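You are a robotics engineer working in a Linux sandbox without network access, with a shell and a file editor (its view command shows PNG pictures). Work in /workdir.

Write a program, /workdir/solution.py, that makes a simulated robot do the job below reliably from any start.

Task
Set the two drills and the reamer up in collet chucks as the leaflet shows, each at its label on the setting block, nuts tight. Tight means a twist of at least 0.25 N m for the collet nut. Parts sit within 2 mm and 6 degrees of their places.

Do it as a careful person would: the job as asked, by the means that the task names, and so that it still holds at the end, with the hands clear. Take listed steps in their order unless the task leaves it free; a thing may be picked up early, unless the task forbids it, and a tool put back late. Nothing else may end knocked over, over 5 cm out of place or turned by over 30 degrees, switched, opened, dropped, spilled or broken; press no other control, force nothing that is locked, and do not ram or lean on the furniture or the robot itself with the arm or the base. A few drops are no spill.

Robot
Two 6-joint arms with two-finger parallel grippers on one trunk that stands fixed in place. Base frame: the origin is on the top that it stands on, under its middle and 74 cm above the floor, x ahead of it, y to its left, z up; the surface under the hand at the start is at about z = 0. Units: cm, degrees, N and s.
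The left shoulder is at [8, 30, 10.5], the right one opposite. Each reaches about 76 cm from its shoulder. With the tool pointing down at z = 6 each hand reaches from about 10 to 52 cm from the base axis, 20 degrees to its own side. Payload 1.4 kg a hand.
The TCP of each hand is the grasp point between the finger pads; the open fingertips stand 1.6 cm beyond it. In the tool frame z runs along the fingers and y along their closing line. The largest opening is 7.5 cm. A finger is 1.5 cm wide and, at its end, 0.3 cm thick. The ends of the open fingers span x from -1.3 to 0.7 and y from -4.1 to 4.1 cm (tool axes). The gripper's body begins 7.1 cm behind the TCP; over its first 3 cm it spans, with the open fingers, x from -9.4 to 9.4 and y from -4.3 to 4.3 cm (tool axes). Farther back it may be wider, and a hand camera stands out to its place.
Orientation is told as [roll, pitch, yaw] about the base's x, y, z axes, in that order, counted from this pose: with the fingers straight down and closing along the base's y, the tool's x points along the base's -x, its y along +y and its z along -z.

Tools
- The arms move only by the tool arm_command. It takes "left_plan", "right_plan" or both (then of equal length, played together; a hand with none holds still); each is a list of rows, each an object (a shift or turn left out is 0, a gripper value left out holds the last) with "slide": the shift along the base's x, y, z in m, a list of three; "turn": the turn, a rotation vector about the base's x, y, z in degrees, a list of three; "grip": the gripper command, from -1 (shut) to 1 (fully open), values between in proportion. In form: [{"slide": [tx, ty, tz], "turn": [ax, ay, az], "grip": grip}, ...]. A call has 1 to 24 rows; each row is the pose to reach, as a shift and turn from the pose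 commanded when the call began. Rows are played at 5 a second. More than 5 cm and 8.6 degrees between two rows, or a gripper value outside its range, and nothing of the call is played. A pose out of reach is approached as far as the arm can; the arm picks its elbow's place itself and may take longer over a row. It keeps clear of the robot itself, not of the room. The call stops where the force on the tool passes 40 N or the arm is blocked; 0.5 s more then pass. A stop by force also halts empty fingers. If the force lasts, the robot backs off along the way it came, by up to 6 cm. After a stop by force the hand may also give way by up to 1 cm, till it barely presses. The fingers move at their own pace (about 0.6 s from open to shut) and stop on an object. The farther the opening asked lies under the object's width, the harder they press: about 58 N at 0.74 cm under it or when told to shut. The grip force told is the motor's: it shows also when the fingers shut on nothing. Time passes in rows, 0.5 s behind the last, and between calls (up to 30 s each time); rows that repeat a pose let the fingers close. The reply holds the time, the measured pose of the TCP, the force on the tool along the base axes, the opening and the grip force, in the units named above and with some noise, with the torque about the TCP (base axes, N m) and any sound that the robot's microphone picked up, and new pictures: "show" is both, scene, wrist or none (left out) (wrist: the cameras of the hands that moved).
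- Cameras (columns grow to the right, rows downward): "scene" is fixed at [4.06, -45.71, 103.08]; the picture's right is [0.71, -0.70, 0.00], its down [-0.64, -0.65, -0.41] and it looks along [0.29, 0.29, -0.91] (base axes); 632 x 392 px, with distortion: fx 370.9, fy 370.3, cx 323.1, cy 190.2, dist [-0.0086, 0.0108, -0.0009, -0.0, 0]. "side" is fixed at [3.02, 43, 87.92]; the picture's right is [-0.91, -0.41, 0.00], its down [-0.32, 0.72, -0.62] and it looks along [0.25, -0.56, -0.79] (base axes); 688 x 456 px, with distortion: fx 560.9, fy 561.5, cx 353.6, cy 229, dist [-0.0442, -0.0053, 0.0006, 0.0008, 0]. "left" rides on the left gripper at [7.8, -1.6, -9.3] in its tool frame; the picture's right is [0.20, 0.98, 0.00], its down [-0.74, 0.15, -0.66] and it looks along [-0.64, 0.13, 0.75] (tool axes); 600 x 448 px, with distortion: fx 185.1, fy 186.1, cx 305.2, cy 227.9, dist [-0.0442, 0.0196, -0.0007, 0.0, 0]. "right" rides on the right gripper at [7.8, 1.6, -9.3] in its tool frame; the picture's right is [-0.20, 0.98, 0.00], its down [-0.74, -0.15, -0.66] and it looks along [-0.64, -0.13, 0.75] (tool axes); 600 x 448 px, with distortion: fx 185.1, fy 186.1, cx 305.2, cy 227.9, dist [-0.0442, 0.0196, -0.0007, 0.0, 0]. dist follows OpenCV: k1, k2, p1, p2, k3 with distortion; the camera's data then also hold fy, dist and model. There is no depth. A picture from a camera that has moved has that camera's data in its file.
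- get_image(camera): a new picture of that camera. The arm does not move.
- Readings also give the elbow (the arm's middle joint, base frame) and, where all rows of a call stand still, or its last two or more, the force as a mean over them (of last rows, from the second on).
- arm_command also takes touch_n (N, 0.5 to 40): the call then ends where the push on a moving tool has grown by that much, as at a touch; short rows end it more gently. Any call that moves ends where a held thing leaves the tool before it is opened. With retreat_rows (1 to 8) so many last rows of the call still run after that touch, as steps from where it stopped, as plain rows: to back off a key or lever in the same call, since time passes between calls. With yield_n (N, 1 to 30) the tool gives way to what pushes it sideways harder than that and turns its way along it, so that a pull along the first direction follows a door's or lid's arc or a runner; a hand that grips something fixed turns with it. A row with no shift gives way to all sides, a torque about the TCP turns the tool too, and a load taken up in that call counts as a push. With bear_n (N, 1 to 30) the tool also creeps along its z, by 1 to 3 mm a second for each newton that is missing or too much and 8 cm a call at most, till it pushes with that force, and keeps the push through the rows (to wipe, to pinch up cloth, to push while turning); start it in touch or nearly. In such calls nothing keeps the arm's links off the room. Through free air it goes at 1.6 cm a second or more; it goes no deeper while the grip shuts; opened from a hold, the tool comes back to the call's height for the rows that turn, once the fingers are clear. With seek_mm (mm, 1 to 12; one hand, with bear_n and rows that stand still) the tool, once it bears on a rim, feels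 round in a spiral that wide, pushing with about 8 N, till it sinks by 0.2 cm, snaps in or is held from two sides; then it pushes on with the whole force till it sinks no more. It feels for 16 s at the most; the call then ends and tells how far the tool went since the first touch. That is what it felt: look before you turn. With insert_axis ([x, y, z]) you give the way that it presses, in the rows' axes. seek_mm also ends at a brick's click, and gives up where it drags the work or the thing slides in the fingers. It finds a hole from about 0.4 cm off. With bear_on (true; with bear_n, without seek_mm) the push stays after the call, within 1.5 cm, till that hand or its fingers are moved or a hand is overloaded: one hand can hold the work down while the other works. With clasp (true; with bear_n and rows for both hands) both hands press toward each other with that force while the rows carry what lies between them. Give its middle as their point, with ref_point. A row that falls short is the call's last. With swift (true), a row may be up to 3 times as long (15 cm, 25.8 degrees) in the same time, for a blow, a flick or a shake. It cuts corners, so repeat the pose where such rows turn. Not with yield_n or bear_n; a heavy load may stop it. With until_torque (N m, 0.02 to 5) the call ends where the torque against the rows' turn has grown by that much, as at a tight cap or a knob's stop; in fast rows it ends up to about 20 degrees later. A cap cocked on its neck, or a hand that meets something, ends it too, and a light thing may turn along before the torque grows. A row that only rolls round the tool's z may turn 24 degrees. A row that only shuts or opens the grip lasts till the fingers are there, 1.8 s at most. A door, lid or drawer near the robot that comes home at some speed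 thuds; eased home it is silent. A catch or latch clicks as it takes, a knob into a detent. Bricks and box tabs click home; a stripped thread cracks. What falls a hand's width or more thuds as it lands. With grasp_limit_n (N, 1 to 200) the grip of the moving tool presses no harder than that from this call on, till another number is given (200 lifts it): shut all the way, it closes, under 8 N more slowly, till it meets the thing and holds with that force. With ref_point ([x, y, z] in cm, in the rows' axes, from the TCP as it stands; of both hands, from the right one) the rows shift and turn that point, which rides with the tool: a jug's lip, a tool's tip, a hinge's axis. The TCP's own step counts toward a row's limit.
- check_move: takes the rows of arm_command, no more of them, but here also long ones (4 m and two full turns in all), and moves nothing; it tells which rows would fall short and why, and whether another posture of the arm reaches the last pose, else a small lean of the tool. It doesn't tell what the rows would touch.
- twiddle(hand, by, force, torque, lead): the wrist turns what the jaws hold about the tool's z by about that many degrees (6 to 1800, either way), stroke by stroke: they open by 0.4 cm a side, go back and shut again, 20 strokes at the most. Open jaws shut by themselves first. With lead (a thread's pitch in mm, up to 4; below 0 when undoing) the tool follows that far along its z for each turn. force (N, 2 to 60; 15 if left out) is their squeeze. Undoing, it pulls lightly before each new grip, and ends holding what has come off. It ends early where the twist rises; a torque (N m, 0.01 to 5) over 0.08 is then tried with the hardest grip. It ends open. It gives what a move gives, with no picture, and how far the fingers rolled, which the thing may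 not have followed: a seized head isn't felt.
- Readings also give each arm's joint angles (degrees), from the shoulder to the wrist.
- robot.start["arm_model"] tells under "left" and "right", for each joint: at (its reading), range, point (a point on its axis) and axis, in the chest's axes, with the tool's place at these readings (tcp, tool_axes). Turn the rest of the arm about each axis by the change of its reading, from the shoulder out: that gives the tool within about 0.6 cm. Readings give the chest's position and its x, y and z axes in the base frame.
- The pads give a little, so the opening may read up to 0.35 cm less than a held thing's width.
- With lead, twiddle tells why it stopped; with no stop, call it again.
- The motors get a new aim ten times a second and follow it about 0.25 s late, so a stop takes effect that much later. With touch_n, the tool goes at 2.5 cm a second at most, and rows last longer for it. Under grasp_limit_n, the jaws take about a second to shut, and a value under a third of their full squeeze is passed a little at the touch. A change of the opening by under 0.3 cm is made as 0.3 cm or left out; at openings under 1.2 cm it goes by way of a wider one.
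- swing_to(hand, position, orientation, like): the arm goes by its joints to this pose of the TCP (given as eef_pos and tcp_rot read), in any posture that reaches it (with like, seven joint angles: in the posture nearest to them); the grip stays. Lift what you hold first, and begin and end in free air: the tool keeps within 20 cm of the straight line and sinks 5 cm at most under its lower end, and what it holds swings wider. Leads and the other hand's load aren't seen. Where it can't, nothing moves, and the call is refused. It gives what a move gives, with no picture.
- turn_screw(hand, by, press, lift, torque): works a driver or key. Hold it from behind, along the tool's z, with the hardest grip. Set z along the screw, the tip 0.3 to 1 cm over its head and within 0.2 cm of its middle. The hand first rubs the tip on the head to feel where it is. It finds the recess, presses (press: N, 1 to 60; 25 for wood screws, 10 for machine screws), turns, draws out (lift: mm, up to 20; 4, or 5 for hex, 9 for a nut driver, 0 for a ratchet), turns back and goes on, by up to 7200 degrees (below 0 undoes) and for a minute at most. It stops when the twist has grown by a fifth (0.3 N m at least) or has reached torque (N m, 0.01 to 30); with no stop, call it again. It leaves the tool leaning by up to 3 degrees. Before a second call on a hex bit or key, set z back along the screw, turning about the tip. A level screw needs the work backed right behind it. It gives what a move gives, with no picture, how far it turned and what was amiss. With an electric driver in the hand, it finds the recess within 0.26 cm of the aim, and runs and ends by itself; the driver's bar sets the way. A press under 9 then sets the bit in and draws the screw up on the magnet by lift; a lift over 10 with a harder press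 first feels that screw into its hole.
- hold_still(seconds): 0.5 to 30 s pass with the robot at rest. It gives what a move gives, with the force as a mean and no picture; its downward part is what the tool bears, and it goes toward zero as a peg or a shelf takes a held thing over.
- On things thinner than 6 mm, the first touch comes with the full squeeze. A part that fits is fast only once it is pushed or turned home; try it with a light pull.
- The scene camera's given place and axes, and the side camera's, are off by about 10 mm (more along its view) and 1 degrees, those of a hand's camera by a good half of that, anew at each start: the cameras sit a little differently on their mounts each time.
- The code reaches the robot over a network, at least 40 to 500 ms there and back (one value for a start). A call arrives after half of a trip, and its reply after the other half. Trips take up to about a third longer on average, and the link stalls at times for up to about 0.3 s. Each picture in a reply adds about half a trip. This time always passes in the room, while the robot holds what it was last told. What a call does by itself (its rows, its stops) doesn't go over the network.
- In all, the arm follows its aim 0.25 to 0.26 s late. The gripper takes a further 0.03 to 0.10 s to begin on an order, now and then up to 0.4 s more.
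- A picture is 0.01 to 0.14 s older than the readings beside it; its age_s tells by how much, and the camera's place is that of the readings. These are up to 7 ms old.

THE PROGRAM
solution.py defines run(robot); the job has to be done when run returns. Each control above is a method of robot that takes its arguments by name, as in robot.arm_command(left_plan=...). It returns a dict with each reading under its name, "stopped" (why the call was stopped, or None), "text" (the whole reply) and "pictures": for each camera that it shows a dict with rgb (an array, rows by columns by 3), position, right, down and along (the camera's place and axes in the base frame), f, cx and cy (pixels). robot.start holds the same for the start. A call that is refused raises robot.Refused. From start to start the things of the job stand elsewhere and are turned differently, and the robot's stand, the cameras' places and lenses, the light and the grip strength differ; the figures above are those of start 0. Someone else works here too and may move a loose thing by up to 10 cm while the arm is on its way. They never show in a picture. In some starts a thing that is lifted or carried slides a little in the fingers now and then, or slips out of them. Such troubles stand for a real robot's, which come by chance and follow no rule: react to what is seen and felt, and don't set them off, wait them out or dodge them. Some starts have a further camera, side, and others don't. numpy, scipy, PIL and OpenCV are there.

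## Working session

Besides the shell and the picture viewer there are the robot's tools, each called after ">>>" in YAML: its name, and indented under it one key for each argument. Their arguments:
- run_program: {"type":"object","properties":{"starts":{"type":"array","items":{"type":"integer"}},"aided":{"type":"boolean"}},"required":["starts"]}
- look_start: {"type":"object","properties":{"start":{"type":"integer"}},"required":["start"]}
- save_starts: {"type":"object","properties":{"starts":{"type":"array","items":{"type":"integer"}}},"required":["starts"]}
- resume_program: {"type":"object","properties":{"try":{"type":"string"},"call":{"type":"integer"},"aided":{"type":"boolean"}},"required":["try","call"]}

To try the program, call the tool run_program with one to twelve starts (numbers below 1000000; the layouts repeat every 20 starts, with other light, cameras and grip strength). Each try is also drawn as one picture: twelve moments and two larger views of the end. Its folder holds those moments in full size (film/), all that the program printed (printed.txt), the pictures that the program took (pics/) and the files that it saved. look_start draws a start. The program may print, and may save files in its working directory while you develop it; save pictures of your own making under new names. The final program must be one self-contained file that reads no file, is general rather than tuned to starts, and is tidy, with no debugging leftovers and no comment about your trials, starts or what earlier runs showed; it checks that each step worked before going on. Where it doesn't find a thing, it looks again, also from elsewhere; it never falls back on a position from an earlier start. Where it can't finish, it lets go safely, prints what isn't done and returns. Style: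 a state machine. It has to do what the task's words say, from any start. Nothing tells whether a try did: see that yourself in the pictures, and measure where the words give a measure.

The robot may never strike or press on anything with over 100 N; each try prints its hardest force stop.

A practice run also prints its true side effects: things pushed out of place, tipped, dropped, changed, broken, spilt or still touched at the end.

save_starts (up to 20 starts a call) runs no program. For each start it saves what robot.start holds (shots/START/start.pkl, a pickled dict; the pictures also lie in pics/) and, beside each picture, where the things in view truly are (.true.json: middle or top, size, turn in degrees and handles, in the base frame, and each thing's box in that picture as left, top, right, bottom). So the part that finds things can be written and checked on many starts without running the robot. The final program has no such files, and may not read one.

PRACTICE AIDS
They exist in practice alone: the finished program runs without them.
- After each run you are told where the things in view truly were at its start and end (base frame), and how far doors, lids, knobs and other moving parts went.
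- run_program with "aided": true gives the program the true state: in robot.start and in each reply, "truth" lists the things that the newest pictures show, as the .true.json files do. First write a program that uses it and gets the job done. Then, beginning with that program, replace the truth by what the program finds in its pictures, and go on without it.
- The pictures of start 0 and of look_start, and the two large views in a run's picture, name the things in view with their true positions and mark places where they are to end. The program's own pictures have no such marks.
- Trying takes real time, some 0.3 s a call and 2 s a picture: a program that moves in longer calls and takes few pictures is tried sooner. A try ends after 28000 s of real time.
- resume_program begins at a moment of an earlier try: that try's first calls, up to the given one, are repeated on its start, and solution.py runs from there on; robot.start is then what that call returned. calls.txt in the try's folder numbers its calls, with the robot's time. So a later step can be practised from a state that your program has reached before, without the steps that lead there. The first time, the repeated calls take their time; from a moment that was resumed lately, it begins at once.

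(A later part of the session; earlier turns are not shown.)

```bash
cd /workdir && cat src/10_geometry.py src/20_shapes.py
```

```text
import itertools
from dataclasses import dataclass
from enum import Enum
from functools import cache, partial

import cv2
import numpy as np
from scipy.optimize import linear_sum_assignment
from scipy.spatial import ConvexHull, cKDTree

# ---------------------------------------------------------------- geometry (cm)

X, Y, Z = np.eye(3)
DEG = np.pi / 180
DOWN = np.diag([-1.0, 1.0, -1.0])


def vec(*values):
    return np.array(values, float)


def norm(v):
    return float(np.linalg.norm(v))


def unit(v):
    return v / max(norm(v), 1e-12)


def cross(a, b):
    return vec(a[1] * b[2] - a[2] * b[1], a[2] * b[0] - a[0] * b[2], a[0] * b[1] - a[1] * b[0])


def skew(v):
    return np.array([[0, -v[2], v[1]], [v[2], 0, -v[0]], [-v[1], v[0], 0]])


def rotation(vector):
    return cv2.Rodrigues(np.array(vector, float))[0]


def rotation_vector(R):
    sine = vec(R[2, 1] - R[1, 2], R[0, 2] - R[2, 0], R[1, 0] - R[0, 1]) / 2
    cosine = (np.trace(R) - 1) / 2
    if cosine < -0.99:
        return cv2.Rodrigues(np.array(R))[0].ravel()
    return unit(sine) * np.arctan2(norm(sine), cosine)


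def about(axis, degrees):
    return rotation(axis * degrees * DEG)


def turning(a, b):
    """The least rotation that takes direction a to direction b."""
    normal = cross(a, b)
    return rotation(unit(normal) * np.arctan2(norm(normal), a @ b))


def angle(a, b):
    return np.arctan2(norm(cross(a, b)), a @ b) / DEG


def bearing(v):
    return np.arctan2(v[1], v[0]) / DEG


def wrap(degrees, period=360):
    return (degrees + period / 2) % period - period / 2


class Pose:
    """A rigid placement: rotation R and position p."""
    __slots__ = ('p', 'R')

    def __init__(self, p=(0, 0, 0), R=None):
        self.p = np.array(p, float)
        self.R = np.eye(3) if R is None else R

    def __matmul__(self, other):
        if isinstance(other, Pose):
            return Pose(self.p + self.R @ other.p, self.R @ other.R)
        return np.asarray(other, float) @ self.R.T + self.p

    @property
    def inverse(self):
        return Pose(-self.p @ self.R, self.R.T)

    @property
    def axis(self):
        return self.R[:, 2]

    def local(self, points):
        return (points - self.p) @ self.R

    def shifted(self, shift):
        return Pose(self.p + shift, self.R)

    def turned(self, R, centre):
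        return Pose(centre + R @ (self.p - centre), R @ self.R)

    def nudged(self, twist):
        """Moved by a small shift and turn, both given in its own axes."""
        return Pose(self.p + self.R @ twist[:3], self.R @ rotation(twist[3:]))

    def toward(self, other, share):
        turn = rotation_vector(other.R @ self.R.T)
        return Pose(self.p + (other.p - self.p) * share, rotation(turn * share) @ self.R)

    def gap(self, other):
        """Distance and angle to another pose."""
        return norm(other.p - self.p), norm(rotation_vector(other.R @ self.R.T)) / DEG

    def twists(self):
        """Matrix taking a twist in its own axes to a twist about the origin."""
        matrix = np.zeros((6, 6))
        matrix[:3, :3] = matrix[3:, 3:] = self.R
        matrix[:3, 3:] = skew(self.p) @ self.R
        return matrix


class Solid:
    """The convex hull of some corners."""

    def __init__(self, corners):
        self.corners = np.array(corners, float)
        self.planes = np.unique(ConvexHull(self.corners).equations.round(4), axis=0)

    @classmethod
    def box(cls, xs, ys, zs):
        return cls(list(itertools.product(xs, ys, zs)))

    @classmethod
    def cone(cls, r0, z0, r1, z1, sides=16):
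        turns = np.arange(sides) * 2 * np.pi / sides
        return cls([(r * np.cos(a), r * np.sin(a), z) for r, z in ((r0, z0), (r1, z1)) for a in turns])

    def distance(self, points):
        return (points @ self.planes[:, :3].T + self.planes[:, 3]).max(-1)

    def hides(self, eye, points, grow):
        """Which points cannot be seen from the eye for this solid."""
        near = self.planes[:, :3] @ eye + self.planes[:, 3] - grow
        far = points @ self.planes[:, :3].T + self.planes[:, 3] - grow
        share = near / np.where(near == far, 1e-9, near - far)
        enter = np.where((near > 0) & (far <= 0), share, 0).max(1)
        leave = np.where((near <= 0) & (far > 0), share, 1).min(1)
        return ~((near > 0) & (far > 0)).any(1) & (enter < leave)

    def cloud(self, spacing):
        """Points spread over its surface."""
        points = [self.corners]
        for a, b, c in self.corners[ConvexHull(self.corners).simplices]:
            n = int(max(norm(b - a), norm(c - a), norm(c - b)) / spacing * 2) + 1
            points.append([a + (b - a) * i / n + (c - a) * j / n
                           for i in range(n + 1) for j in range(n + 1 - i)])
        points = np.vstack(points)
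        return points[np.unique(np.round(points / spacing), axis=0, return_index=True)[1]]


# ---------------------------------------------------------------- the arms' build

SIDES = {'left': 1.0, 'right': -1.0}
UPPER_ARM, FOREARM, WRIST_DROP = 26.4, vec(24.5, 0, 6.0), 7.4
WRIST_TO_TCP = vec(4.4, 0, 16.63)
JOINT_MIN = vec(-148, -88, 2, -88, 2, -118)
JOINT_MAX = vec(173, 118, 175, 88, 178, 118)


def foot(side):
    return vec(6, 30 * side, 0)


def chain(side, q):
    """The tool's pose at these joint angles, and each joint's place and axis."""
    R = about(Z, -side * q[0])
    shoulder = foot(side) + R @ vec(2, 0, 10.5)
    hinge = R[:, 1]
    R = R @ about(Y, q[1])
    elbow = shoulder + R[:, 2] * UPPER_ARM
    R = R @ about(Y, q[2] - 90)
    knuckle = elbow + R @ FOREARM
    R = R @ about(Y, q[3] - 90)
    wrist, lean = knuckle - R[:, 2] * WRIST_DROP, side * R[:, 0]
    R = R @ about(X, side * (q[4] - 90)) @ about(Z, side * q[5]) @ DOWN
    places = np.array([foot(side), shoulder, elbow, knuckle, wrist, wrist])
    axes = np.array([-side * Z, hinge, hinge, hinge, lean, -side * R[:, 2]])
    return Pose(wrist + R @ WRIST_TO_TCP, R), places, axes


def joints_for(side, tool):
    """The joint angles for a tool pose, or None beyond the arm's length."""
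    wrist = tool.p - tool.R @ WRIST_TO_TCP - foot(side)
    swing = bearing(wrist)
    M = about(Z, -swing) @ tool.R @ DOWN
    pitch = np.arctan2(M[0, 2], M[2, 2])
    out = np.hypot(wrist[0], wrist[1]) - 2 + WRIST_DROP * np.sin(pitch)
    up = wrist[2] - 10.5 + WRIST_DROP * np.cos(pitch)
    fore = norm(FOREARM)
    cosine = (out * out + up * up - UPPER_ARM ** 2 - fore ** 2) / (2 * UPPER_ARM * fore)
    if abs(cosine) > 1:
        return None
    bend = np.arccos(cosine)
    shoulder = np.arctan2(out, up) - np.arctan2(fore * np.sin(bend), UPPER_ARM + fore * cosine)
    elbow = bend + np.arctan2(FOREARM[2], FOREARM[0])
    lean = -np.arcsin(np.clip(M[1, 2], -1, 1))
    roll = np.arctan2(M[1, 0], M[1, 1])
    return vec(-side * swing * DEG, shoulder, elbow, pitch + np.pi - shoulder - elbow,
               np.pi / 2 + side * lean, side * roll) / DEG


def slack(q):
    """Degrees left before a joint's stop, a stretched elbow or a folded wrist."""
    if q is None:
        return -180.0
    return min((q - JOINT_MIN).min(), (JOINT_MAX - q).min(), (q[2] - 25) / 2, 72 - abs(q[4] - 90))


# ---------------------------------------------------------------- what things look like
# An outline is a list of rows: a point, the direction of the edge there (the inside lies
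# to its left), and how the colour changes outward (zeros: in any way).
# A skin is a list of rows: a point, the way it faces, and the tint expected there.

ANY = (0, 0, 0)
BRIGHTENS = (0.58, 0.58, 0.58)
DARKENS = (-0.58, -0.58, -0.58)
CLEAR, SOLID, SHINY, LIGHT, DARK, RED, BLUE, YELLOW = range(8)
FADES = {RED: (-0.5, 0.6, 0.6), BLUE: (0.8, 0.5, -0.3), YELLOW: (-0.45, -0.1, 0.89)}


def line(a, b, count, change=ANY, trim=0.08):
    a, b = np.array(a, float), np.array(b, float)
    shares = np.linspace(trim, 1 - trim, count)[:, None]
    return np.hstack([a + (b - a) * shares, np.tile(np.r_[unit(b - a), change], (count, 1))])


def ring(radius, z, count, change=ANY, centre=(0, 0), span=(0, 360)):
    a = (span[0] + (span[1] - span[0]) * (np.arange(count) + 0.5) / count) * DEG
    return np.c_[centre[0] + radius * np.cos(a), centre[1] + radius * np.sin(a), z + 0 * a,
                 -np.sin(a), np.cos(a), 0 * a, np.tile(change, (count, 1))]


def polygon(corners, spacing, change=ANY, trim=0.08):
    corners = np.array(corners, float)
    return np.vstack([line(a, b, int(norm(b - a) / spacing) + 2, change, trim)
                      for a, b in zip(corners, np.roll(corners, -1, 0))])


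def rectangle(xs, ys, z, spacing, change=ANY, trim=0.08):
    corners = [(xs[0], ys[0], z), (xs[1], ys[0], z), (xs[1], ys[1], z), (xs[0], ys[1], z)]
    return polygon(corners, spacing, change, trim)


def flanks(eye, r0, z0, r1, z1, count, change=ANY):
    """The two sides of a cone's silhouette."""
    cosine = (r0 + (r1 - r0) / (z1 - z0) * (eye[2] - z0)) / max(np.hypot(eye[0], eye[1]), 1e-6)
    if abs(cosine) > 0.95:
        return np.zeros((0, 9))
    sides = []
    for sign in (1, -1):
        a = np.arctan2(eye[1], eye[0]) + sign * np.arccos(cosine)
        ends = [(r * np.cos(a), r * np.sin(a), z) for r, z in ((r0, z0), (r1, z1))]
        sides.append(line(*ends[::sign], count, change, 0.12))
    return np.vstack(sides)


def face(rows, tint, facing=Z):
    """Skin at the points of an outline, all facing one way."""
    return np.c_[rows[:, :3], np.tile(np.r_[facing, tint], (len(rows), 1))]


def wall(rows, tint, rise=0):
    """Skin at the points of a level outline, facing outward and so many degrees upward."""
    facing = np.cross(rows[:, 3:6], Z) * np.cos(rise * DEG) + Z * np.sin(rise * DEG)
    return np.c_[rows[:, :3], facing, np.full(len(rows), tint)]


def sphere(count):
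    z, a = np.linspace(-1, 1, count), np.arange(count) * 2.39996
    return np.c_[np.sqrt(1 - z * z) * np.cos(a), np.sqrt(1 - z * z) * np.sin(a), z]


SIGHT_LINES = sphere(160)


class Shape:
    """Solids, skin, fixed edges, round flanks and rims; z is the axis, the origin at the bottom."""

    def __init__(self, solids, skin, edges, cones=(), rims=(), round=False):
        self.solids, self.cones, self.round = solids, cones, round
        self.skin, self.edges = np.vstack(skin), np.vstack(edges)
        self.rims = np.vstack(rims) if rims else np.zeros((0, 9))
        self.corners = np.vstack([solid.corners for solid in solids])
        self.centre = (self.corners.min(0) + self.corners.max(0)) / 2
        self.reach = np.linalg.norm(self.corners - self.centre, axis=1).max()
        self.height = self.corners[:, 2].max()
        self.cloud = np.vstack([solid.cloud(0.6 if self.reach < 20 else 1.5) for solid in solids])
        self.shown = np.array([self.showing(way) for way in SIGHT_LINES], np.float32)

    def showing(self, way):
        """How much each point of the skin counts when seen from one direction."""
        points, halo = self.skin[:, :3], self.skin[:, 6] == CLEAR
        ends = points - way * 50 * halo[:, None] + way * 0.45 * ~halo[:, None]
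        covered = np.any([np.where(halo, solid.hides(way * 900, ends, 0.15), solid.hides(way * 900, ends, -0.1))
                          for solid in self.solids], 0)
        return ~covered * np.where(halo, 1, np.maximum(self.skin[:, 3:6] @ way, 0))

    def outline(self, eye):
        """Rims count only where they are silhouette: the side faces one way, the end the other."""
        outward = np.cross(self.rims[:, 3:6], Z)
        sight = eye - self.rims[:, :3]
        upward = np.where(self.rims[:, 2] > self.rims[:, 2].mean(), 1, -1) if len(self.rims) else 1
        end_seen = sight[:, 2] * upward > 0
        rims = self.rims[((outward * sight).sum(1) > 0) != end_seen].copy()
        rims[eye[2] < rims[:, 2], 3:6] *= -1
        return np.vstack([self.edges, rims] + [flanks(eye, *cone) for cone in self.cones])


SOCKET_PITCH, BLOCK_TOP = 8.5, 4.8
COLOURS = (RED, BLUE, YELLOW)
SHANK, CHUCK_LENGTH, COLLET_LENGTH, TOOL_LENGTH, NUT_HEIGHT = 4.0, 9.0, 3.5, 10.5, 2.5


class BlockShape(Shape):
    RAILS, RAIL_TOP = ((-2.92, -2.22), (2.22, 2.92)), 5.6

    def __init__(self):
        xs, ys, z = (-13, 13), (-4.95, 3.35), BLOCK_TOP
        solids = [Solid.box(xs, ys, (0, z)), Solid.box((-16.2, 16.2), (-2.6, 1.6), (0, 1.2))]
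        solids += [Solid.box((-12.8, 12.8), rail, (z, self.RAIL_TOP)) for rail in self.RAILS]
        skin = [face(line((-12, y, self.RAIL_TOP), (12, y, self.RAIL_TOP), 5), DARK) for y in (-2.55, 2.55)]
        skin += [face(line((-12, 0, z), (12, 0, z), 6, trim=0), LIGHT), wall(rectangle((-14, 14), (-6, 4.4), z, 5), CLEAR, 45)]
        edges = [rectangle(xs, ys, z, 1.0)]
        for k, colour in enumerate(COLOURS):
            x, y = (k - 1) * SOCKET_PITCH - 3.02, -3.94
            skin.append(face(ring(0.3, z, 8, centre=(x, y)), colour))
            edges.append(ring(1.02, z, 14, centre=((k - 1) * SOCKET_PITCH, 0)))
            edges.append(rectangle((x - 0.75, x + 0.75), (y - 0.82, y + 0.82), z, 0.6, FADES[colour], 0.2))
        super().__init__(solids, skin, edges)

    def outline(self, eye):
        rails = []
        for front, back in self.RAILS:
            low = BLOCK_TOP if eye[1] < front else self.RAIL_TOP
            high = BLOCK_TOP if eye[1] > back else self.RAIL_TOP
            rails += [line((-12.8, front, low), (12.8, front, low), 22, BRIGHTENS, 0.03),
                      line((12.8, back, high), (-12.8, back, high), 22, BRIGHTENS, 0.03)]
        return np.vstack([self.edges] + rails)


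def chuck_shape():
    half = np.arcsin(2.1 / 2.5) / DEG
    x, top = 2.5 * np.cos(half * DEG), 5.5
    arcs = ((-half, half), (180 - half, 180 + half))
    rim = [(2.5 * np.cos(a * DEG), 2.5 * np.sin(a * DEG)) for arc in arcs for a in np.linspace(*arc, 7)]
    solids = [Solid.cone(0.9, 0, 0.9, SHANK), Solid([(*xy, z) for xy in rim for z in (SHANK, top)]),
              Solid.cone(1.6, top, 1.56, CHUCK_LENGTH)]
    skin = [wall(ring(1.5, 6.6, 10), SOLID), wall(ring(1.5, 8.3, 14), LIGHT), wall(ring(2.05, 4.8, 20), DARK),
            face(ring(1.95, 5.4, 14), DARK), face(ring(1.7, SHANK, 10), DARK, -Z), face(ring(1.35, 9, 8), SOLID),
            wall(ring(0.7, 0.7, 8), SHINY), wall(ring(0.7, 2.2, 8), SHINY)]
    skin += [wall(ring(*where, 10), CLEAR, rise) for *where, rise in
             ((1.6, 2.4, 0), (1.0, -0.6, -60), (3.0, 3.9, 0), (3.0, 5.7, 0), (2.2, 7.7, 0), (1.8, 9.6, 45))]
    rims = [ring(2.5, z, 11, BRIGHTENS, span=arc) for z in (SHANK, top) for arc in arcs]
    rims += [line((s * x, s * 2.1, z), (-s * x, s * 2.1, z), 5, BRIGHTENS) for z in (SHANK, top) for s in (1, -1)]
    edges = [ring(1.53, CHUCK_LENGTH, 22), ring(1.24, CHUCK_LENGTH, 22, BRIGHTENS), ring(1.58, top, 16)]
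    return Shape(solids, skin, edges, [(1.6, top, 1.58, CHUCK_LENGTH, 8)], rims)


def collet_shape(bore, colour):
    solids = [Solid.cone(0.87, 0, 1.27, 3.1), Solid.cone(1.28, 3.1, 1.13, COLLET_LENGTH)]
    skin = [wall(ring((bore + 1.2) / 2, 3.45, 16), colour, 70), wall(ring(1.25, 2.95, 8), colour),
            wall(ring(0.85, 1.2, 10), SHINY), wall(ring(1.6, 1.5, 10), CLEAR), wall(ring(1.6, 3.8, 12), CLEAR, 45)]
    edges = [ring(1.13, COLLET_LENGTH, 22, FADES[colour]), ring(bore, 3.42, 14, BRIGHTENS),
             ring(1.27, 2.75, 22, FADES[colour])]
    return Shape(solids, skin, edges, [(0.87, 0, 1.22, 2.7, 4)], round=True)


def tool_shape(radius, tint):
    skin = [wall(ring(radius / 2, z, 6), tint) for z in np.arange(0.5, TOOL_LENGTH)]
    skin += [wall(ring(radius + 0.6, z, 8), CLEAR) for z in (1, 3, 5, 7, 9)]
    skin += [wall(ring(0.2, z, 3), CLEAR, rise) for z, rise in ((-0.6, -90), (TOOL_LENGTH + 0.6, 90))]
    return Shape([Solid.cone(radius, 0, radius, TOOL_LENGTH - 0.2, 8)], skin, [np.zeros((0, 9))],
                 [(radius, 0, radius, 5.5, 12), (radius, 5.5, radius, 10, 8)],
                 [ring(radius, 0, 12), ring(radius * 0.9, TOOL_LENGTH - 0.2, 12)], round=True)


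def nut_shape():
    skin = [face(ring(1.5, 2.4, 14), DARK), face(ring(0.9, 2.4, 6), DARK), wall(ring(1.9, 1.2, 14), DARK),
            wall(ring(2.5, 2.7, 14), CLEAR, 45), wall(ring(2.5, -0.2, 14), CLEAR, -45), wall(ring(2.6, 1.2, 14), CLEAR)]
    return Shape([Solid.cone(2.03, 0, 2.03, NUT_HEIGHT - 0.15)], skin, [ring(0.84, NUT_HEIGHT, 14)],
                 [(2.02, 0, 2.02, 2.35, 5, BRIGHTENS)], [ring(2.02, 0, 30, BRIGHTENS), ring(2.02, 2.35, 30)], round=True)


def box_halo(xs, ys, top):
    xs, ys = np.add(xs, (-0.8, 0.8)), np.add(ys, (-0.8, 0.8))
    return np.vstack([wall(rectangle(xs, ys, top + 0.5, 3), CLEAR, 45), wall(rectangle(xs, ys, -0.3, 3), CLEAR, -45)])


CHUCK_HOLES = [vec(x, 0, 0.6) for x in (-7.74, 0, 7.74)]
COLLET_HOLES = [vec(x, -3, 0.45) for x in (-6.2, 0, 6.2)]
TOOL_HOLES = [vec(x, 3, 0.4) for x in (-6.2, 0, 6.2)]


def chuck_stand_shape():
    xs, ys, top = (-11, 11), (-3.5, 3.5), 4.6
    skin = [face(rectangle((-10.2, 10.2), (-2.7, 2.7), top, 2), LIGHT), box_halo(xs, ys, top),
            wall(rectangle(xs, ys, 1, 4), SOLID)]
    edges = [rectangle(xs, ys, top, 1.0), rectangle(xs, ys, 0, 1.5)]
    edges += [ring(1.06, top, 12, BRIGHTENS, hole) for hole in CHUCK_HOLES]
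    return Shape([Solid.box(xs, ys, (0, top))], skin, edges)


def tool_stand_shape():
    xs, high, low = (-9.5, 9.5), 3.4, 1.53
    skin = [face(rectangle((-8.7, 8.7), (0.8, 4.7), high, 2.5), LIGHT), face(rectangle((-8.7, 8.7), (-4.8, -1.2), low, 2.5), LIGHT),
            box_halo(xs, (-5.5, 5.5), 2.5)]
    edges = [rectangle(xs, (0, 5.5), high, 1.2), rectangle(xs, (-5.5, 0), low, 1.2)]
    edges += [ring(1.08, low, 12, BRIGHTENS, hole) for hole in COLLET_HOLES]
    return Shape([Solid.box(xs, (0, 5.5), (0, high)), Solid.box(xs, (-5.5, 5.5), (0, low))], skin, edges)


def leaflet_shape():
    sheet = np.array([(-21, -9.65, 0), (21, -9.65, 0), (21, 3.6, 26.5), (-21, 3.6, 26.5)])
    inner = sheet.mean(0) + (sheet - sheet.mean(0)) * 0.92
    skin = [face(polygon(inner, 4), LIGHT, unit(vec(0, -2, 1))), wall(line((-21, -11, 0), (21, -11, 0), 14), CLEAR, -45)]
    skin += [wall(line((x, -9 if x > 0 else -5, 1), (x, -5 if x > 0 else -9, 1), 4), CLEAR) for x in (-22.3, 22.3)]
    return Shape([Solid([*sheet, (-21, 9.65, 0), (21, 9.65, 0)])], skin, [polygon(sheet, 1.5)])


def robot_stand_shape():
    solids = [Solid.cone(5, 0, 4.6, 12), Solid([*Solid.cone(3.5, 10, 3.5, 11).corners, *Solid.cone(3.5, 69, 3.5, 70).corners - 20 * X])]
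    for side in SIDES.values():
        solids += [Solid(Solid.box((-4, 4), (-10.2, 10.2), (0, 1)).corners + foot(side)),
                   Solid(Solid.cone(4.6, 0, 4.6, 8).corners + foot(side))]
    return Shape(solids, [np.zeros((0, 7))], [np.zeros((0, 9))])


ROBOT_STAND = robot_stand_shape()
BLOCK, CHUCK, NUT = BlockShape(), chuck_shape(), nut_shape()
CHUCK_STAND, TOOL_STAND, LEAFLET = chuck_stand_shape(), tool_stand_shape(), leaflet_shape()
TOOL_RADII = (0.6, 0.4, 0.5)
COLLETS = [collet_shape(radius, colour) for radius, colour in zip(TOOL_RADII, COLOURS)]
TOOLS = [tool_shape(radius, tint) for radius, tint in zip(TOOL_RADII, (YELLOW, DARK, LIGHT))]


@dataclass(eq=False)
class Kind:
    """A kind of part: how it is held, and how it sits in a chuck."""
    name: str
    shape: Shape
    contact: float     # the height on its axis at which the pads hold it
    depth: float       # how far beyond the TCP that point is taken
    width: float       # across, where it is held
    seat: float        # the height of its foot above the chuck's foot
    entry: float       # how far above its seat it meets what it goes into
    least: float       # the likeness from which a picture is taken to show it


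CHUCK_KIND = Kind('chuck', CHUCK, 7.6, 0.35, 3.2, 0.0, SHANK, 0.5)
NUT_KIND = Kind('nut', NUT, 1.5, 0.8, 4.05, 8.56, 7.6, 0.55)
COLLET_KINDS = [Kind(size + ' collet', shape, 3.1, 0.8, 2.5, 6.65, 2.35, 0.38)
                for size, shape in zip(('large', 'small', 'medium'), COLLETS)]
TOOL_KINDS = [Kind(name, shape, 6.8, 0.0, 2 * radius, 5.65, 4.5, 0.3)
              for name, shape, radius in zip(('spot drill', 'twist drill', 'reamer'), TOOLS, TOOL_RADII)]
STEPS = ([CHUCK_KIND] * 3, COLLET_KINDS, TOOL_KINDS, [NUT_KIND] * 3)


class HandShape:
    """The gripper in the tool frame; the left one mirrors the right."""
    # Finger (-1 or 1), the ends of a silhouette edge, points on it, least opening that shows it.
    EDGES = ((-1, (0.77, -2.0, -4.64), (0.77, -0.68, -1.47), 10, 0),
             (-1, (0.75, -0.54, -0.72), (0.76, -0.21, 1.08), 5, 0),
             (-1, (0.63, -2.29, -6.51), (0.65, -2.27, -5.1), 5, 0),
             (-1, (-1.15, -0.01, 0.71), (-4.85, -0.23, -3.4), 10, 3),
             (-1, (0.61, -0.07, 1.42), (0.5, -0.05, 1.48), 2, 3),
             (1, (0.74, 0.19, 1.08), (0.73, 0.52, -0.73), 5, 0),
             (1, (0.75, 0.67, -1.48), (0.77, 2.39, -5.66), 12, 0),
             (1, (-6.05, 0.22, -4.68), (-1.1, -0.1, 0.71), 10, 6),
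             (1, (0.6, -0.05, 1.42), (0.7, 0.1, 1.35), 2, 3),
             (1, (0.0, 2.29, -6.27), (-3.0, 2.32, -6.25), 6, 6))
    TIP = Solid([(0.75, 0, 1.55), (0.75, 0.2, 1.55), (-0.4, 0, 1.55), (-0.4, 0.2, 1.55),
                 (0.75, 0, -1.1), (0.75, 0.6, -1.1), (-2.8, 0, -1.1), (-2.8, 0.6, -1.1)])
    ROOT = Solid([(0.75, 0, -1.1), (0.75, 0.6, -1.1), (-2.8, 0, -1.1), (-2.8, 0.6, -1.1),
                  (0.75, 2.4, -5.3), (-6.6, 2.4, -5.3), (-6.6, 0, -5.3),
                  (0.75, 0, -7.2), (0.75, 2.4, -7.2), (-8, 0, -7.2), (-8, 2.4, -7.2)])
    BODY = (Solid.box((-9.5, 0.8), (-4.4, 4.4), (-10.2, -6.3)), Solid.box((-7.5, -1.3), (-3.1, 3.1), (-20, -10)))

    BALLS = np.array([(0, 0, -2), (-4, 0, -7), (6, 0, -9.3)])

    def __init__(self, side):
        self.mirror = vec(1, -side, 1)
        self.camera = Solid([*Solid.box((5.9, 9.8), (-0.3, 3.5), (-11.6, -7.5)).corners * self.mirror,
                             *Solid.box((0, 1), (-1, 1), (-13, -9)).corners])
        self.width = 7.5
        self.solids = ()

    def outline(self, eye):
        rows = []
        for finger, a, b, count, least in self.EDGES:
            if self.width >= least:
                ends = (np.array([b, a]) + finger * self.width / 2 * Y) * self.mirror
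                rows.append(line(*ends[::int(self.mirror[1])], count, BRIGHTENS, 0))
        return np.vstack(rows)

    def extremes(self, width):
        """The corners of the fingertips, and those of all the rest."""
        tips, roots = (np.vstack([(solid.corners + width / 2 * Y) * (1, sign, 1) for sign in (1, -1)])
                       for solid in (self.TIP, self.ROOT))
        return tips, np.vstack([roots, self.camera.corners, *(solid.corners for solid in self.BODY)])

    def gaps(self, points, width):
        """How far points given in the tool frame are from the gripper."""
        folded = np.c_[points[:, 0], np.abs(points[:, 1]) - width / 2, points[:, 2]]
        return np.min([solid.distance(folded) for solid in (self.TIP, self.ROOT)] +
                      [solid.distance(points) for solid in (*self.BODY, self.camera)], 0)

    def hides(self, eye, points, grow):
        hidden = np.any([solid.hides(eye, points, grow) for solid in self.BODY], 0)
        for finger in (1, -1):
            flip, shift = vec(1, finger, 1), self.width / 2 * Y
            for solid in (self.TIP, self.ROOT):
                hidden |= solid.hides(eye * flip - shift, points * flip - shift, grow)
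        return hidden
```

```bash
cd /workdir && cat src/30_vision.py src/40_belief.py src/45_search.py
```

```text
# ---------------------------------------------------------------- pictures

def grid(xs, ys, step, z=0.0):
    return np.stack(np.meshgrid(np.arange(xs[0], xs[1] + 1e-6, step), np.arange(ys[0], ys[1] + 1e-6, step), [z]), -1).reshape(-1, 3)


class View:
    """One picture with its lens; the colours are scaled by those of the bench top."""
    BENCH = vec(78, 95, 115)

    def __init__(self, camera, picture, posture):
        self.camera, self.posture = camera, posture
        self.size = vec(*np.shape(picture['rgb'])[1::-1])
        self.focal = vec(picture['f'], picture.get('fy', picture['f']))
        self.middle = vec(picture['cx'], picture['cy'])
        self.dist = np.array(picture.get('dist', np.zeros(5)), float)
        self.image = np.asarray(picture['rgb'], np.float32)
        self.image *= (self.BENCH / self.bench_colour()).astype(np.float32)
        self.blurs = {0: self.image}

    def bench_colour(self):
        """The bluest wide patch of the bench in view; failing that, what this camera saw before."""
        points = self.camera.pose.local(grid((0, 56), (-66, 50), 1.0))
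        colours = sample(self.image, self.pixels(points[self.frames(points)])) + 1
        if len(colours) > 300:
            blueness = np.log(colours[:, 2] / colours[:, 0])
            top = np.percentile(blueness, 85)
            if self.camera.bench is None or top > np.log(self.camera.bench[2] / self.camera.bench[0]) - 0.1:
                self.camera.bench = np.median(colours[np.abs(blueness - top + 0.03) < 0.08], 0)
        return self.BENCH if self.camera.bench is None else self.camera.bench

    def tint_maps(self, shaded):
        """How well each pixel passes for each tint, from -1 to 1; where shaded, dark means darker."""
        red, green, blue = np.log((self.blurred(0.6) + 4) / (self.BENCH + 4).astype(np.float32)).transpose(2, 0, 1)
        light, warm = (red + green + blue) / 3, red - blue
        black, neutral = np.tanh((-0.9 - light) / 0.15), np.tanh((warm - 0.13) / 0.06)
        solid = np.maximum(np.tanh((np.abs(warm) - 0.15) / 0.06), black)
        dark = np.maximum(black, np.minimum(neutral, np.tanh((-0.3 * shaded - light) / (0.2 + 0.15 * shaded))))
        return np.stack([-solid, solid, solid, np.minimum(neutral, np.tanh((light - 0.05) / 0.15)), dark,
                         np.tanh((red - green - 0.3 * (green - blue) - 0.35) / 0.08), np.tanh((-warm - 0.13) / 0.06),
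                         np.tanh((green - blue - 0.47) / 0.1)])

    def blurred(self, sigma):
        if sigma not in self.blurs:
            self.blurs[sigma] = cv2.GaussianBlur(self.image, (0, 0), sigma)
        return self.blurs[sigma]

    def pixels(self, points):
        """Where points given in the camera's frame appear."""
        depth = np.maximum(points[..., 2], 0.01)
        x, y = np.clip(points[..., 0] / depth, -4, 4), np.clip(points[..., 1] / depth, -4, 4)
        k1, k2, p1, p2, k3 = self.dist
        r = x * x + y * y
        bent = np.minimum(r, 4.5)
        scale = 1 + bent * (k1 + bent * (k2 + bent * k3))
        return np.stack([x * scale + 2 * p1 * x * y + p2 * (r + 2 * x * x),
                         y * scale + p1 * (r + 2 * y * y) + 2 * p2 * x * y], -1) * self.focal + self.middle

    def frames(self, points, border=4):
        """Which points given in the camera's frame fall inside the picture."""
        uv = self.pixels(points)
        ahead = (points[..., 2] > 2) & (np.abs(points[..., :2]).max(-1) < 2 * points[..., 2])
        return ahead & (uv > border).all(-1) & (uv < self.size - 1 - border).all(-1)

    def rays(self, uv):
        matrix = np.array([[self.focal[0], 0, self.middle[0]], [0, self.focal[1], self.middle[1]], [0, 0, 1]])
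        flat = cv2.undistortPointsIter(np.asarray(uv, float).reshape(-1, 1, 2), matrix, self.dist,
                                       None, None, (3, 30, 1e-5))[:, 0]
        return np.c_[flat, np.ones(len(flat))]


def sample(image, uv):
    """The image's values at any array of pixel places."""
    flat = np.asarray(uv, np.float32).reshape(-1, 2)
    grid = np.resize(flat, (len(flat) // 1024 + 1, 1024, 2))
    values = cv2.remap(image, grid, None, cv2.INTER_LINEAR, borderMode=cv2.BORDER_REPLICATE)
    return values.reshape(-1, *image.shape[2:])[:len(flat)].reshape(uv.shape[:-1] + image.shape[2:])


def contrast(step, change):
    """How well colour steps across edges agree with the expected change."""
    signed = np.maximum(np.einsum('...c,...c', step, change), 0)
    return np.where(change.any(-1), signed, np.sqrt(np.einsum('...c,...c', step, step)))


@dataclass
class Fit:
    """A shape laid over a picture."""
    pose: Pose                 # of the shape, in the camera's frame
    offset: np.ndarray         # from the expected pose, in units of its uncertainty
    information: np.ndarray    # what the edges tell about that offset
    support: float             # the share of its outline that lies on edges
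    length: float              # of the outline in view, in pixels


def merit(fit):
    return fit.support - 0.004 * fit.offset @ fit.offset if fit else 0.0


class Aligner:
    """Fits a shape's outline to a picture, starting from an uncertain pose."""

    def __init__(self, view, shape, pose, spread, hidden):
        self.view, self.shape, self.pose, self.spread, self.hidden = view, shape, pose, spread, hidden

    def placed(self, offset):
        return self.pose.nudged(self.spread @ offset)

    def seen_edges(self, pose):
        edges = self.shape.outline(pose.local(np.zeros(3)))
        edges = edges[self.view.frames(pose @ edges[:, :3])]
        return edges[~self.hidden(pose, edges[:, :3])] if len(edges) else edges

    def project(self, pose, edges):
        """Pixels, outward normals, pixels per cm along the edge, and pixel motion per offset."""
        steps = np.concatenate([np.zeros((1, len(edges), 3)), edges[None, :, 3:6],
                                np.broadcast_to(np.eye(3)[:, None], (3, len(edges), 3))])
        uv = self.view.pixels(pose @ (edges[:, :3] + 0.01 * steps))
        along, slide = (uv[1] - uv[0]) * 100, (uv[2:] - uv[0]).transpose(1, 2, 0) * 100
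        scale = np.linalg.norm(along, axis=1) + 1e-9
        normals = np.c_[-along[:, 1], along[:, 0]] / scale[:, None]
        motion = np.concatenate([slide, np.cross(edges[:, None, :3], slide)], 2) @ self.spread
        return uv[0], normals, scale, motion

    def search(self, edges, doubt, keep):
        """The most promising offsets, by sampling from coarse to fine."""
        edges = edges[::len(edges) // 130 + 1]
        uv, normals, _, motion = self.project(self.pose, edges)
        across = np.einsum('nk,nkj->nj', normals, motion)
        rng = np.random.default_rng(0)
        offsets = rng.standard_normal((int(np.clip(30 * doubt ** 2, 200, 2500)), 6)) * 1.3
        offsets[0] = 0
        for blur in [b for b in (3, 2) if doubt > 2 * b] + [1.2, 1.2]:
            places = uv + np.einsum('nkj,sj->snk', motion, offsets)
            image = self.view.blurred(blur)
            step = contrast(sample(image, places + normals * blur) - sample(image, places - normals * blur),
                            edges[:, 6:])
            score = (step / (step + 10)).mean(1) - 0.003 * (offsets ** 2).sum(1)
            best = []
            for i in np.argsort(-score)[:300]:
                if all(np.abs(across @ (offsets[i] - other)).mean() > 0.6 * blur for other in best):
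                    best.append(offsets[i])
                    if len(best) == 10:
                        break
            local = np.linalg.cholesky(np.linalg.inv(np.eye(6) + across.T @ across / len(uv) / (0.5 * blur) ** 2))
            offsets = np.vstack([best, np.repeat(best, 50, 0) + rng.standard_normal((50 * len(best), 6)) @ local.T])
        return best[:keep]

    def nearest_edges(self, uv, normals, change, sigma):
        """For each point the distance to the likeliest edge along its normal, and that edge's weight."""
        reach = int(max(5 * sigma, 5)) + 2
        steps = np.arange(-reach, reach + 1) * 0.5
        places = uv[:, None] + steps[:, None] * normals[:, None]
        along = (normals[:, ::-1] * (1, -1))[:, None]
        profile = sample(self.view.image, np.stack([places - along, places, places + along])).mean(0)
        slope = contrast(profile[:, 2:] - profile[:, :-2], change[:, None])
        before, peak, after, steps = slope[:, :-2], slope[:, 1:-1], slope[:, 2:], steps[2:-2]
        score = ((peak >= before) & (peak > after)) * peak / (peak + 12) * np.exp(-0.5 * (steps / sigma) ** 2)
        at = np.arange(len(uv)), score.argmax(1)
        before, peak, after = before[at], peak[at], after[at]
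        distance = steps[at[1]] + np.clip(0.25 * (before - after) / np.minimum(before - 2 * peak + after, -1e-6), -1, 1)
        return distance, (score[at] > 0) * peak ** 2 / (peak ** 2 + 40)

    def refine(self, offset, sigmas):
        edges = self.seen_edges(self.placed(offset))
        if len(edges) < 8:
            return None
        for sigma in sigmas:
            uv, normals, _, motion = self.project(self.placed(offset), edges)
            pixels_per_cm = np.median(self.view.focal[0] / (self.placed(offset) @ edges[:, :3])[:, 2])
            sigma = np.hypot(sigma, 0.05 * pixels_per_cm)
            distance, weight = self.nearest_edges(uv, normals, edges[:, 6:], sigma)
            gaps = np.linalg.norm(np.diff(uv, axis=0), axis=1)
            span = np.minimum(np.minimum(np.r_[gaps, 6], np.r_[6, gaps]), 6) + 0.01
            weight = weight / (1 + (distance / (0.7 * sigma)) ** 2) ** 2
            trust = weight * span / max(12, span.sum() / 40) / 0.25 ** 2
            across = np.einsum('nk,nkj->nj', normals, motion)
            information = across.T @ (across * trust[:, None])
            offset = offset + np.linalg.solve(information + np.eye(6), across.T @ (trust * distance) - offset)
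        return Fit(self.placed(offset), offset, information, (weight @ span) / span.sum(), span.sum())

    def run(self, tries=3):
        edges = self.seen_edges(self.pose)
        if len(edges) < 8:
            return None
        _, normals, _, motion = self.project(self.pose, edges)
        doubt = np.sqrt((np.einsum('nk,nkj->nj', normals, motion) ** 2).sum(1).mean())
        starts = self.search(edges, doubt, tries) if doubt > 1.0 else [np.zeros(6)]
        fits = [self.refine(start, (2, 1.5, 1.2, 1, 1)) for start in starts]
        return max(filter(None, fits), key=merit, default=None)


# ---------------------------------------------------------------- what is believed about the cell

def spread_of(shift, turn):
    """Standard deviations of a pose: cm and degrees, one number or three each."""
    return np.r_[np.broadcast_to(shift, 3), np.broadcast_to(turn, 3) * DEG]


def doubt(shape, R, shift, turn, spin=0.0, pivot=None):
    """The spread of a shape's pose: along and about its carrier's axes, and about its own axis."""
    turns = np.c_[R.T * turn, Z * spin] * DEG
    turns[2] *= not shape.round
    return np.block([[R.T * shift, skew(shape.centre if pivot is None else pivot) @ turns], [np.zeros((3, 3)), turns]])


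class Filter:
    """One Kalman filter over the errors of the arms, the cameras and every thing's pose."""

    def __init__(self):
        self.covariance = np.zeros((0, 0))
        self.members = []

    def enrol(self, member, deviations):
        start = len(self.covariance)
        member.slot = slice(start, start + len(deviations))
        self.covariance = np.pad(self.covariance, (0, len(deviations)))
        self.members.append(member)
        self.reset(member.slot, deviations)

    def reset(self, slot, deviations, kept=0.0):
        self.covariance[slot] *= kept
        self.covariance[:, slot] *= kept
        self.loosen(slot, np.asarray(deviations) * np.sqrt(1 - kept * kept))

    def loosen(self, slot, deviations):
        deviations = np.diag(deviations) if np.ndim(deviations) == 1 else deviations
        self.covariance[slot, slot] += deviations @ deviations.T

    def blank(self):
        return np.zeros((6, len(self.covariance)))

    def spread(self, jacobian):
        return np.linalg.cholesky(jacobian @ self.covariance @ jacobian.T + np.diag([1e-6] * 3 + [1e-8] * 3))

    def absorb(self, jacobian, spread, fit):
        gain = np.linalg.solve(spread, jacobian @ self.covariance).T
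        correction = gain @ fit.offset
        self.covariance -= gain @ (np.eye(6) - np.linalg.inv(np.eye(6) + fit.information)) @ gain.T
        for member in self.members:
            member.correct(correction[member.slot])


class Thing:
    """A rigid thing, placed in the base frame or carried by an arm."""

    def __init__(self, kalman, name, shape, placement, deviations, carrier=None):
        self.kalman, self.name, self.shape = kalman, name, shape
        self.placement, self.carrier = placement, carrier
        kalman.enrol(self, deviations)

    @property
    def pose(self):
        return self.carrier.pose @ self.placement if self.carrier else self.placement

    @property
    def centre(self):
        return self.pose @ self.shape.centre

    def put(self, placement, deviations, carrier=None):
        self.placement, self.carrier = placement, carrier
        self.kalman.reset(self.slot, deviations)

    def correct(self, twist):
        self.placement = self.placement.nudged(twist)

    def jacobian(self):
        matrix = self.carrier.jacobian() if self.carrier else self.kalman.blank()
        matrix[:, self.slot] = self.pose.twists()
        return matrix


class Camera(Thing):
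    def __init__(self, kalman, name, placement, deviations, carrier=None):
        super().__init__(kalman, name, None, placement, deviations, carrier)
        self.bench = None


class Linkage:
    """Where a hand truly is, given its joint readings: a shifted foot, offsets, sag and play."""
    SAG = vec(0, 0.3, 0, -0.35, -0.3, -0.08)
    SAG_FREE = vec(0, 0, 100, 70, 90, 0)
    PLAY = vec(0.13, 0.1, 0.1, 0.14, 0.14, 0.16)

    def __init__(self, kalman, side):
        self.kalman, self.side = kalman, side
        self.errors = np.r_[np.zeros(12), self.SAG, np.zeros(6)]
        self.q = self.pose = None
        kalman.enrol(self, np.r_[spread_of((0.7, 0.5, 0.25), (0.4, 0.7, 0.3)),
                                 0.7, 0.7, 0.7, 1.6, 1.6, 1.6, np.full(6, 0.15), self.PLAY])

    def solve(self, q):
        e = self.errors
        tool, places, axes = chain(self.side, q + e[6:12] + e[12:18] * (q - self.SAG_FREE) * DEG + e[18:])
        base = Pose(foot(self.side) + e[:3], rotation(e[3:6])) @ Pose(-foot(self.side))
        return base @ tool, base @ places, axes @ base.R.T

    def move_to(self, q):
        if self.q is not None and np.abs(q - self.q).max() > 0.05:
            kept = 0.8 * np.exp(-np.abs(q - self.q).max() / 20)
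            self.errors[18:] *= kept
            self.kalman.reset(slice(self.slot.stop - 6, self.slot.stop), self.PLAY, kept)
        self.q = q
        self.correct(0)

    def correct(self, step):
        self.errors += step
        self.pose, self.places, self.axes = self.solve(self.q)

    def jacobian(self):
        joints = np.vstack([np.cross(self.places, self.axes).T, self.axes.T]) * DEG
        matrix = self.kalman.blank()
        matrix[:, self.slot] = np.hstack([Pose(foot(self.side)).twists(), joints,
                                          joints * (self.q - self.SAG_FREE) * DEG, joints])
        return matrix

    def joints_for(self, tool):
        """The joint readings at which the hand truly has this pose, or None."""
        e = self.errors
        base = Pose(foot(self.side) + e[:3], rotation(e[3:6])) @ Pose(-foot(self.side))
        q = joints_for(self.side, base.inverse @ tool)
        if q is None:
            return None
        return q - e[6:12] - e[12:18] * (q - e[6:12] - self.SAG_FREE) * DEG - e[18:]


# ---------------------------------------------------------------- searching pictures for things

@dataclass
class Rest:
    """A way of lying on the bench, and a spot on the thing that gives it away."""
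    pose: Pose
    yaws: range
    anchor: np.ndarray
    tint: int
    spot: float
    most: int


ON_SIDE = about(X, 90)
RESTS = {BLOCK: [Rest(Pose(), range(0, 360, 4), vec(-3.02, -3.94, BLOCK_TOP), BLUE, 0.35, 30)],
         CHUCK_STAND: [Rest(Pose(), range(0, 180, 9), vec(0, 0, 4.6), LIGHT, 2.8, 500)],
         TOOL_STAND: [Rest(Pose(), range(0, 360, 12), vec(0, 0, 2.5), LIGHT, 4.0, 400)],
         LEAFLET: [Rest(Pose(), range(-150, -20, 6), vec(0, -8.2, 3), LIGHT, 1.0, 900)],
         NUT: [Rest(Pose(), range(1), vec(0, 0, 2.4), DARK, 1.4, 1000)],
         CHUCK: [Rest(Pose(0.3 * Z), range(0, 180, 60), vec(0, 0, 5), DARK, 1.9, 500),
                 Rest(Pose(2.3 * Z, ON_SIDE), range(0, 360, 24), vec(0, 0, 4.8), DARK, 1.0, 400)]}
RESTS.update({collet: [Rest(Pose(0.1 * Z), range(1), vec(0, 0, 3.5), colour, 0.8, 200),
                       Rest(Pose(0.87 * Z, about(X, 82.5)), range(0, 360, 20), vec(0, 0, 3.2), colour, 0.4, 60)]
              for collet, colour in zip(COLLETS, COLOURS)})
RESTS.update({tool: [Rest(Pose(radius * Z, ON_SIDE), range(0, 180, 6), vec(0, 0, 5), tint, 0.15, 400)]
              for tool, radius, tint in zip(TOOLS, TOOL_RADII, (YELLOW, DARK, SOLID))})


class Sight:
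    """A picture prepared for searching: known things and the arms tell nothing, stands are background."""

    def __init__(self, cell, view, but=()):
        self.view, self.pose = view, view.camera.pose
        self.stands = [thing for thing in cell.things if thing.shape in (CHUCK_STAND, TOOL_STAND) and thing not in but]
        width, height = view.size.astype(int)
        uv = grid((1.5, width), (1.5, height), 4)[:, :2]
        rays = view.rays(uv) @ self.pose.R.T
        ends = self.pose.p + rays * (self.pose.p[2] / np.maximum(-rays[:, 2], 0.1))[:, None]

        def mask(ignored, grow):
            small = cell.hidden(view.camera, ends, ignored).reshape(len(np.unique(uv[:, 1])), -1)
            return cv2.dilate(cv2.resize(small.astype(np.float32), (width, height)), np.ones((grow, grow)))

        on_stand = mask([thing for thing in cell.things if thing not in self.stands], 3)
        maps = view.tint_maps(on_stand)
        told = np.repeat(1 - mask([*but, *self.stands], 5)[None], len(maps), 0)
        told[:, [0, -1]] = told[:, :, [0, -1]] = 0
        maps[CLEAR] += on_stand * (-maps[DARK] - maps[CLEAR])
        told[[SOLID, SHINY, LIGHT]] *= 1 - on_stand
        self.atlas = np.stack([maps * told, told], -1).reshape(-1, width, 2)

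    def shows(self, points):
        shown = self.view.frames(self.pose.local(points), -40)
        for stand in self.stands:
            for solid in stand.shape.solids:
                shown &= ~solid.hides(stand.pose.local(self.pose.p), stand.pose.local(points), -0.3)
        return shown

    def read(self, places, offsets, tints):
        """Agreement with the tints, and how much is told, at the offsets from each place."""
        points = self.pose.local(places).astype(np.float32)[:, None] + (offsets @ self.pose.R).astype(np.float32)
        uv = np.clip(self.view.pixels(points), 0, self.view.size - 1)
        uv[..., 1] += tints * self.view.size[1]
        sharpness = np.minimum(self.view.focal[0] / np.linalg.norm(places - self.pose.p, axis=1) / 6, 1)
        return sample(self.atlas, uv) * sharpness[:, None, None]


def likeness(sights, shape, R, places):
    """From -1 to 1: how well a shape, turned by R, fits the pictures at each of the places."""
    tints = shape.skin[:, 6]
    shine = np.where(tints == SHINY, np.clip(2 * shape.skin[:, 3:6] @ R[2], 0, 1), 1)
    groups = np.c_[tints != CLEAR, tints == CLEAR, tints == RESTS[shape][0].tint] * shine[:, None]
    sums = np.zeros((len(places), 2, 3))
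    for sight in sights:
        near = sight.shows(places + R @ shape.centre)
        if near.any():
            ways = (sight.pose.p - places[near]) @ R - shape.centre
            weight = shape.shown[(ways @ SIGHT_LINES.T).argmax(1)]
            values = sight.read(places[near], shape.skin[:, :3] @ R.T, tints) * weight[..., None]
            sums[near] += values.transpose(0, 2, 1) @ groups / (weight @ groups + 0.1)[:, None]
    body, around, telltale = (sums[:, 0] / (sums[:, 1] + 0.25)).T
    return body - 0.4 * np.maximum(body - around, 0) - 0.6 * np.maximum(body - telltale, 0)


def patches(sights, places, radius, tint):
    """From -1 to 1: how well a level ring at each of the places shows one tint."""
    sums = np.zeros((len(places), 2))
    for sight in sights:
        near = sight.shows(places)
        if near.any():
            sums[near] += sight.read(places[near], ring(radius, 0, 8)[:, :3], np.full(8, tint)).mean(1)
    return sums[:, 0] / (sums[:, 1] + 0.25)


def polish(sights, shape, pose, turn):
    """Climb to the best place and heading nearby."""
    for scale in (0.6, 0.3, 0.15):
        shifts, best = grid((-1, 1), (-1, 1), 1) * scale, (-2, pose)
        for degrees in (0, -turn * scale, turn * scale) if turn else (0,):
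            turned = pose.turned(about(Z, degrees), pose @ shape.centre)
            scores = likeness(sights, shape, turned.R, turned.p + shifts)
            if scores.max() > best[0]:
                best = scores.max(), turned.shifted(shifts[scores.argmax()])
        score, pose = best
    return score, pose


def search(sights, shape, places, count=1):
    """The likeliest poses of a shape resting at any of the places on the bench, with their scores."""
    found = []
    for rest in RESTS[shape]:
        anchors = places + Z * (rest.pose @ rest.anchor)[2]
        scores = patches(sights, anchors, rest.spot, rest.tint)
        anchors, scores = anchors[scores > -0.5], scores[scores > -0.5]
        if not len(anchors):
            continue
        if shape.reach < 8:
            scores -= np.maximum(patches(sights, anchors, 4.5, rest.tint) + 0.3, 0)
        anchors = anchors[np.argsort(-scores)[:rest.most]]
        turns = [about(Z, yaw) @ rest.pose.R for yaw in rest.yaws]
        scores = np.array([likeness(sights, shape, R, anchors - R @ rest.anchor) for R in turns])
        best, scores = scores.argmax(0), scores.max(0)
        for _ in range(2 * count + 2):
            i = scores.argmax()
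            if scores[i] < 0.05:
                break
            pose = Pose(anchors[i] - turns[best[i]] @ rest.anchor, turns[best[i]])
            found.append(polish(sights, shape, pose, rest.yaws.step if len(turns) > 1 else 0))
            scores[np.linalg.norm(anchors - anchors[i], axis=1) < 0.3 * shape.reach + 0.8] = -1
    chosen = []
    for score, pose in sorted(found, key=lambda item: -item[0]):
        if all(norm((pose @ shape.centre - other @ shape.centre)[:2]) > 3.9 for _, other in chosen):
            chosen.append((score, pose))
    return chosen[:count]
```

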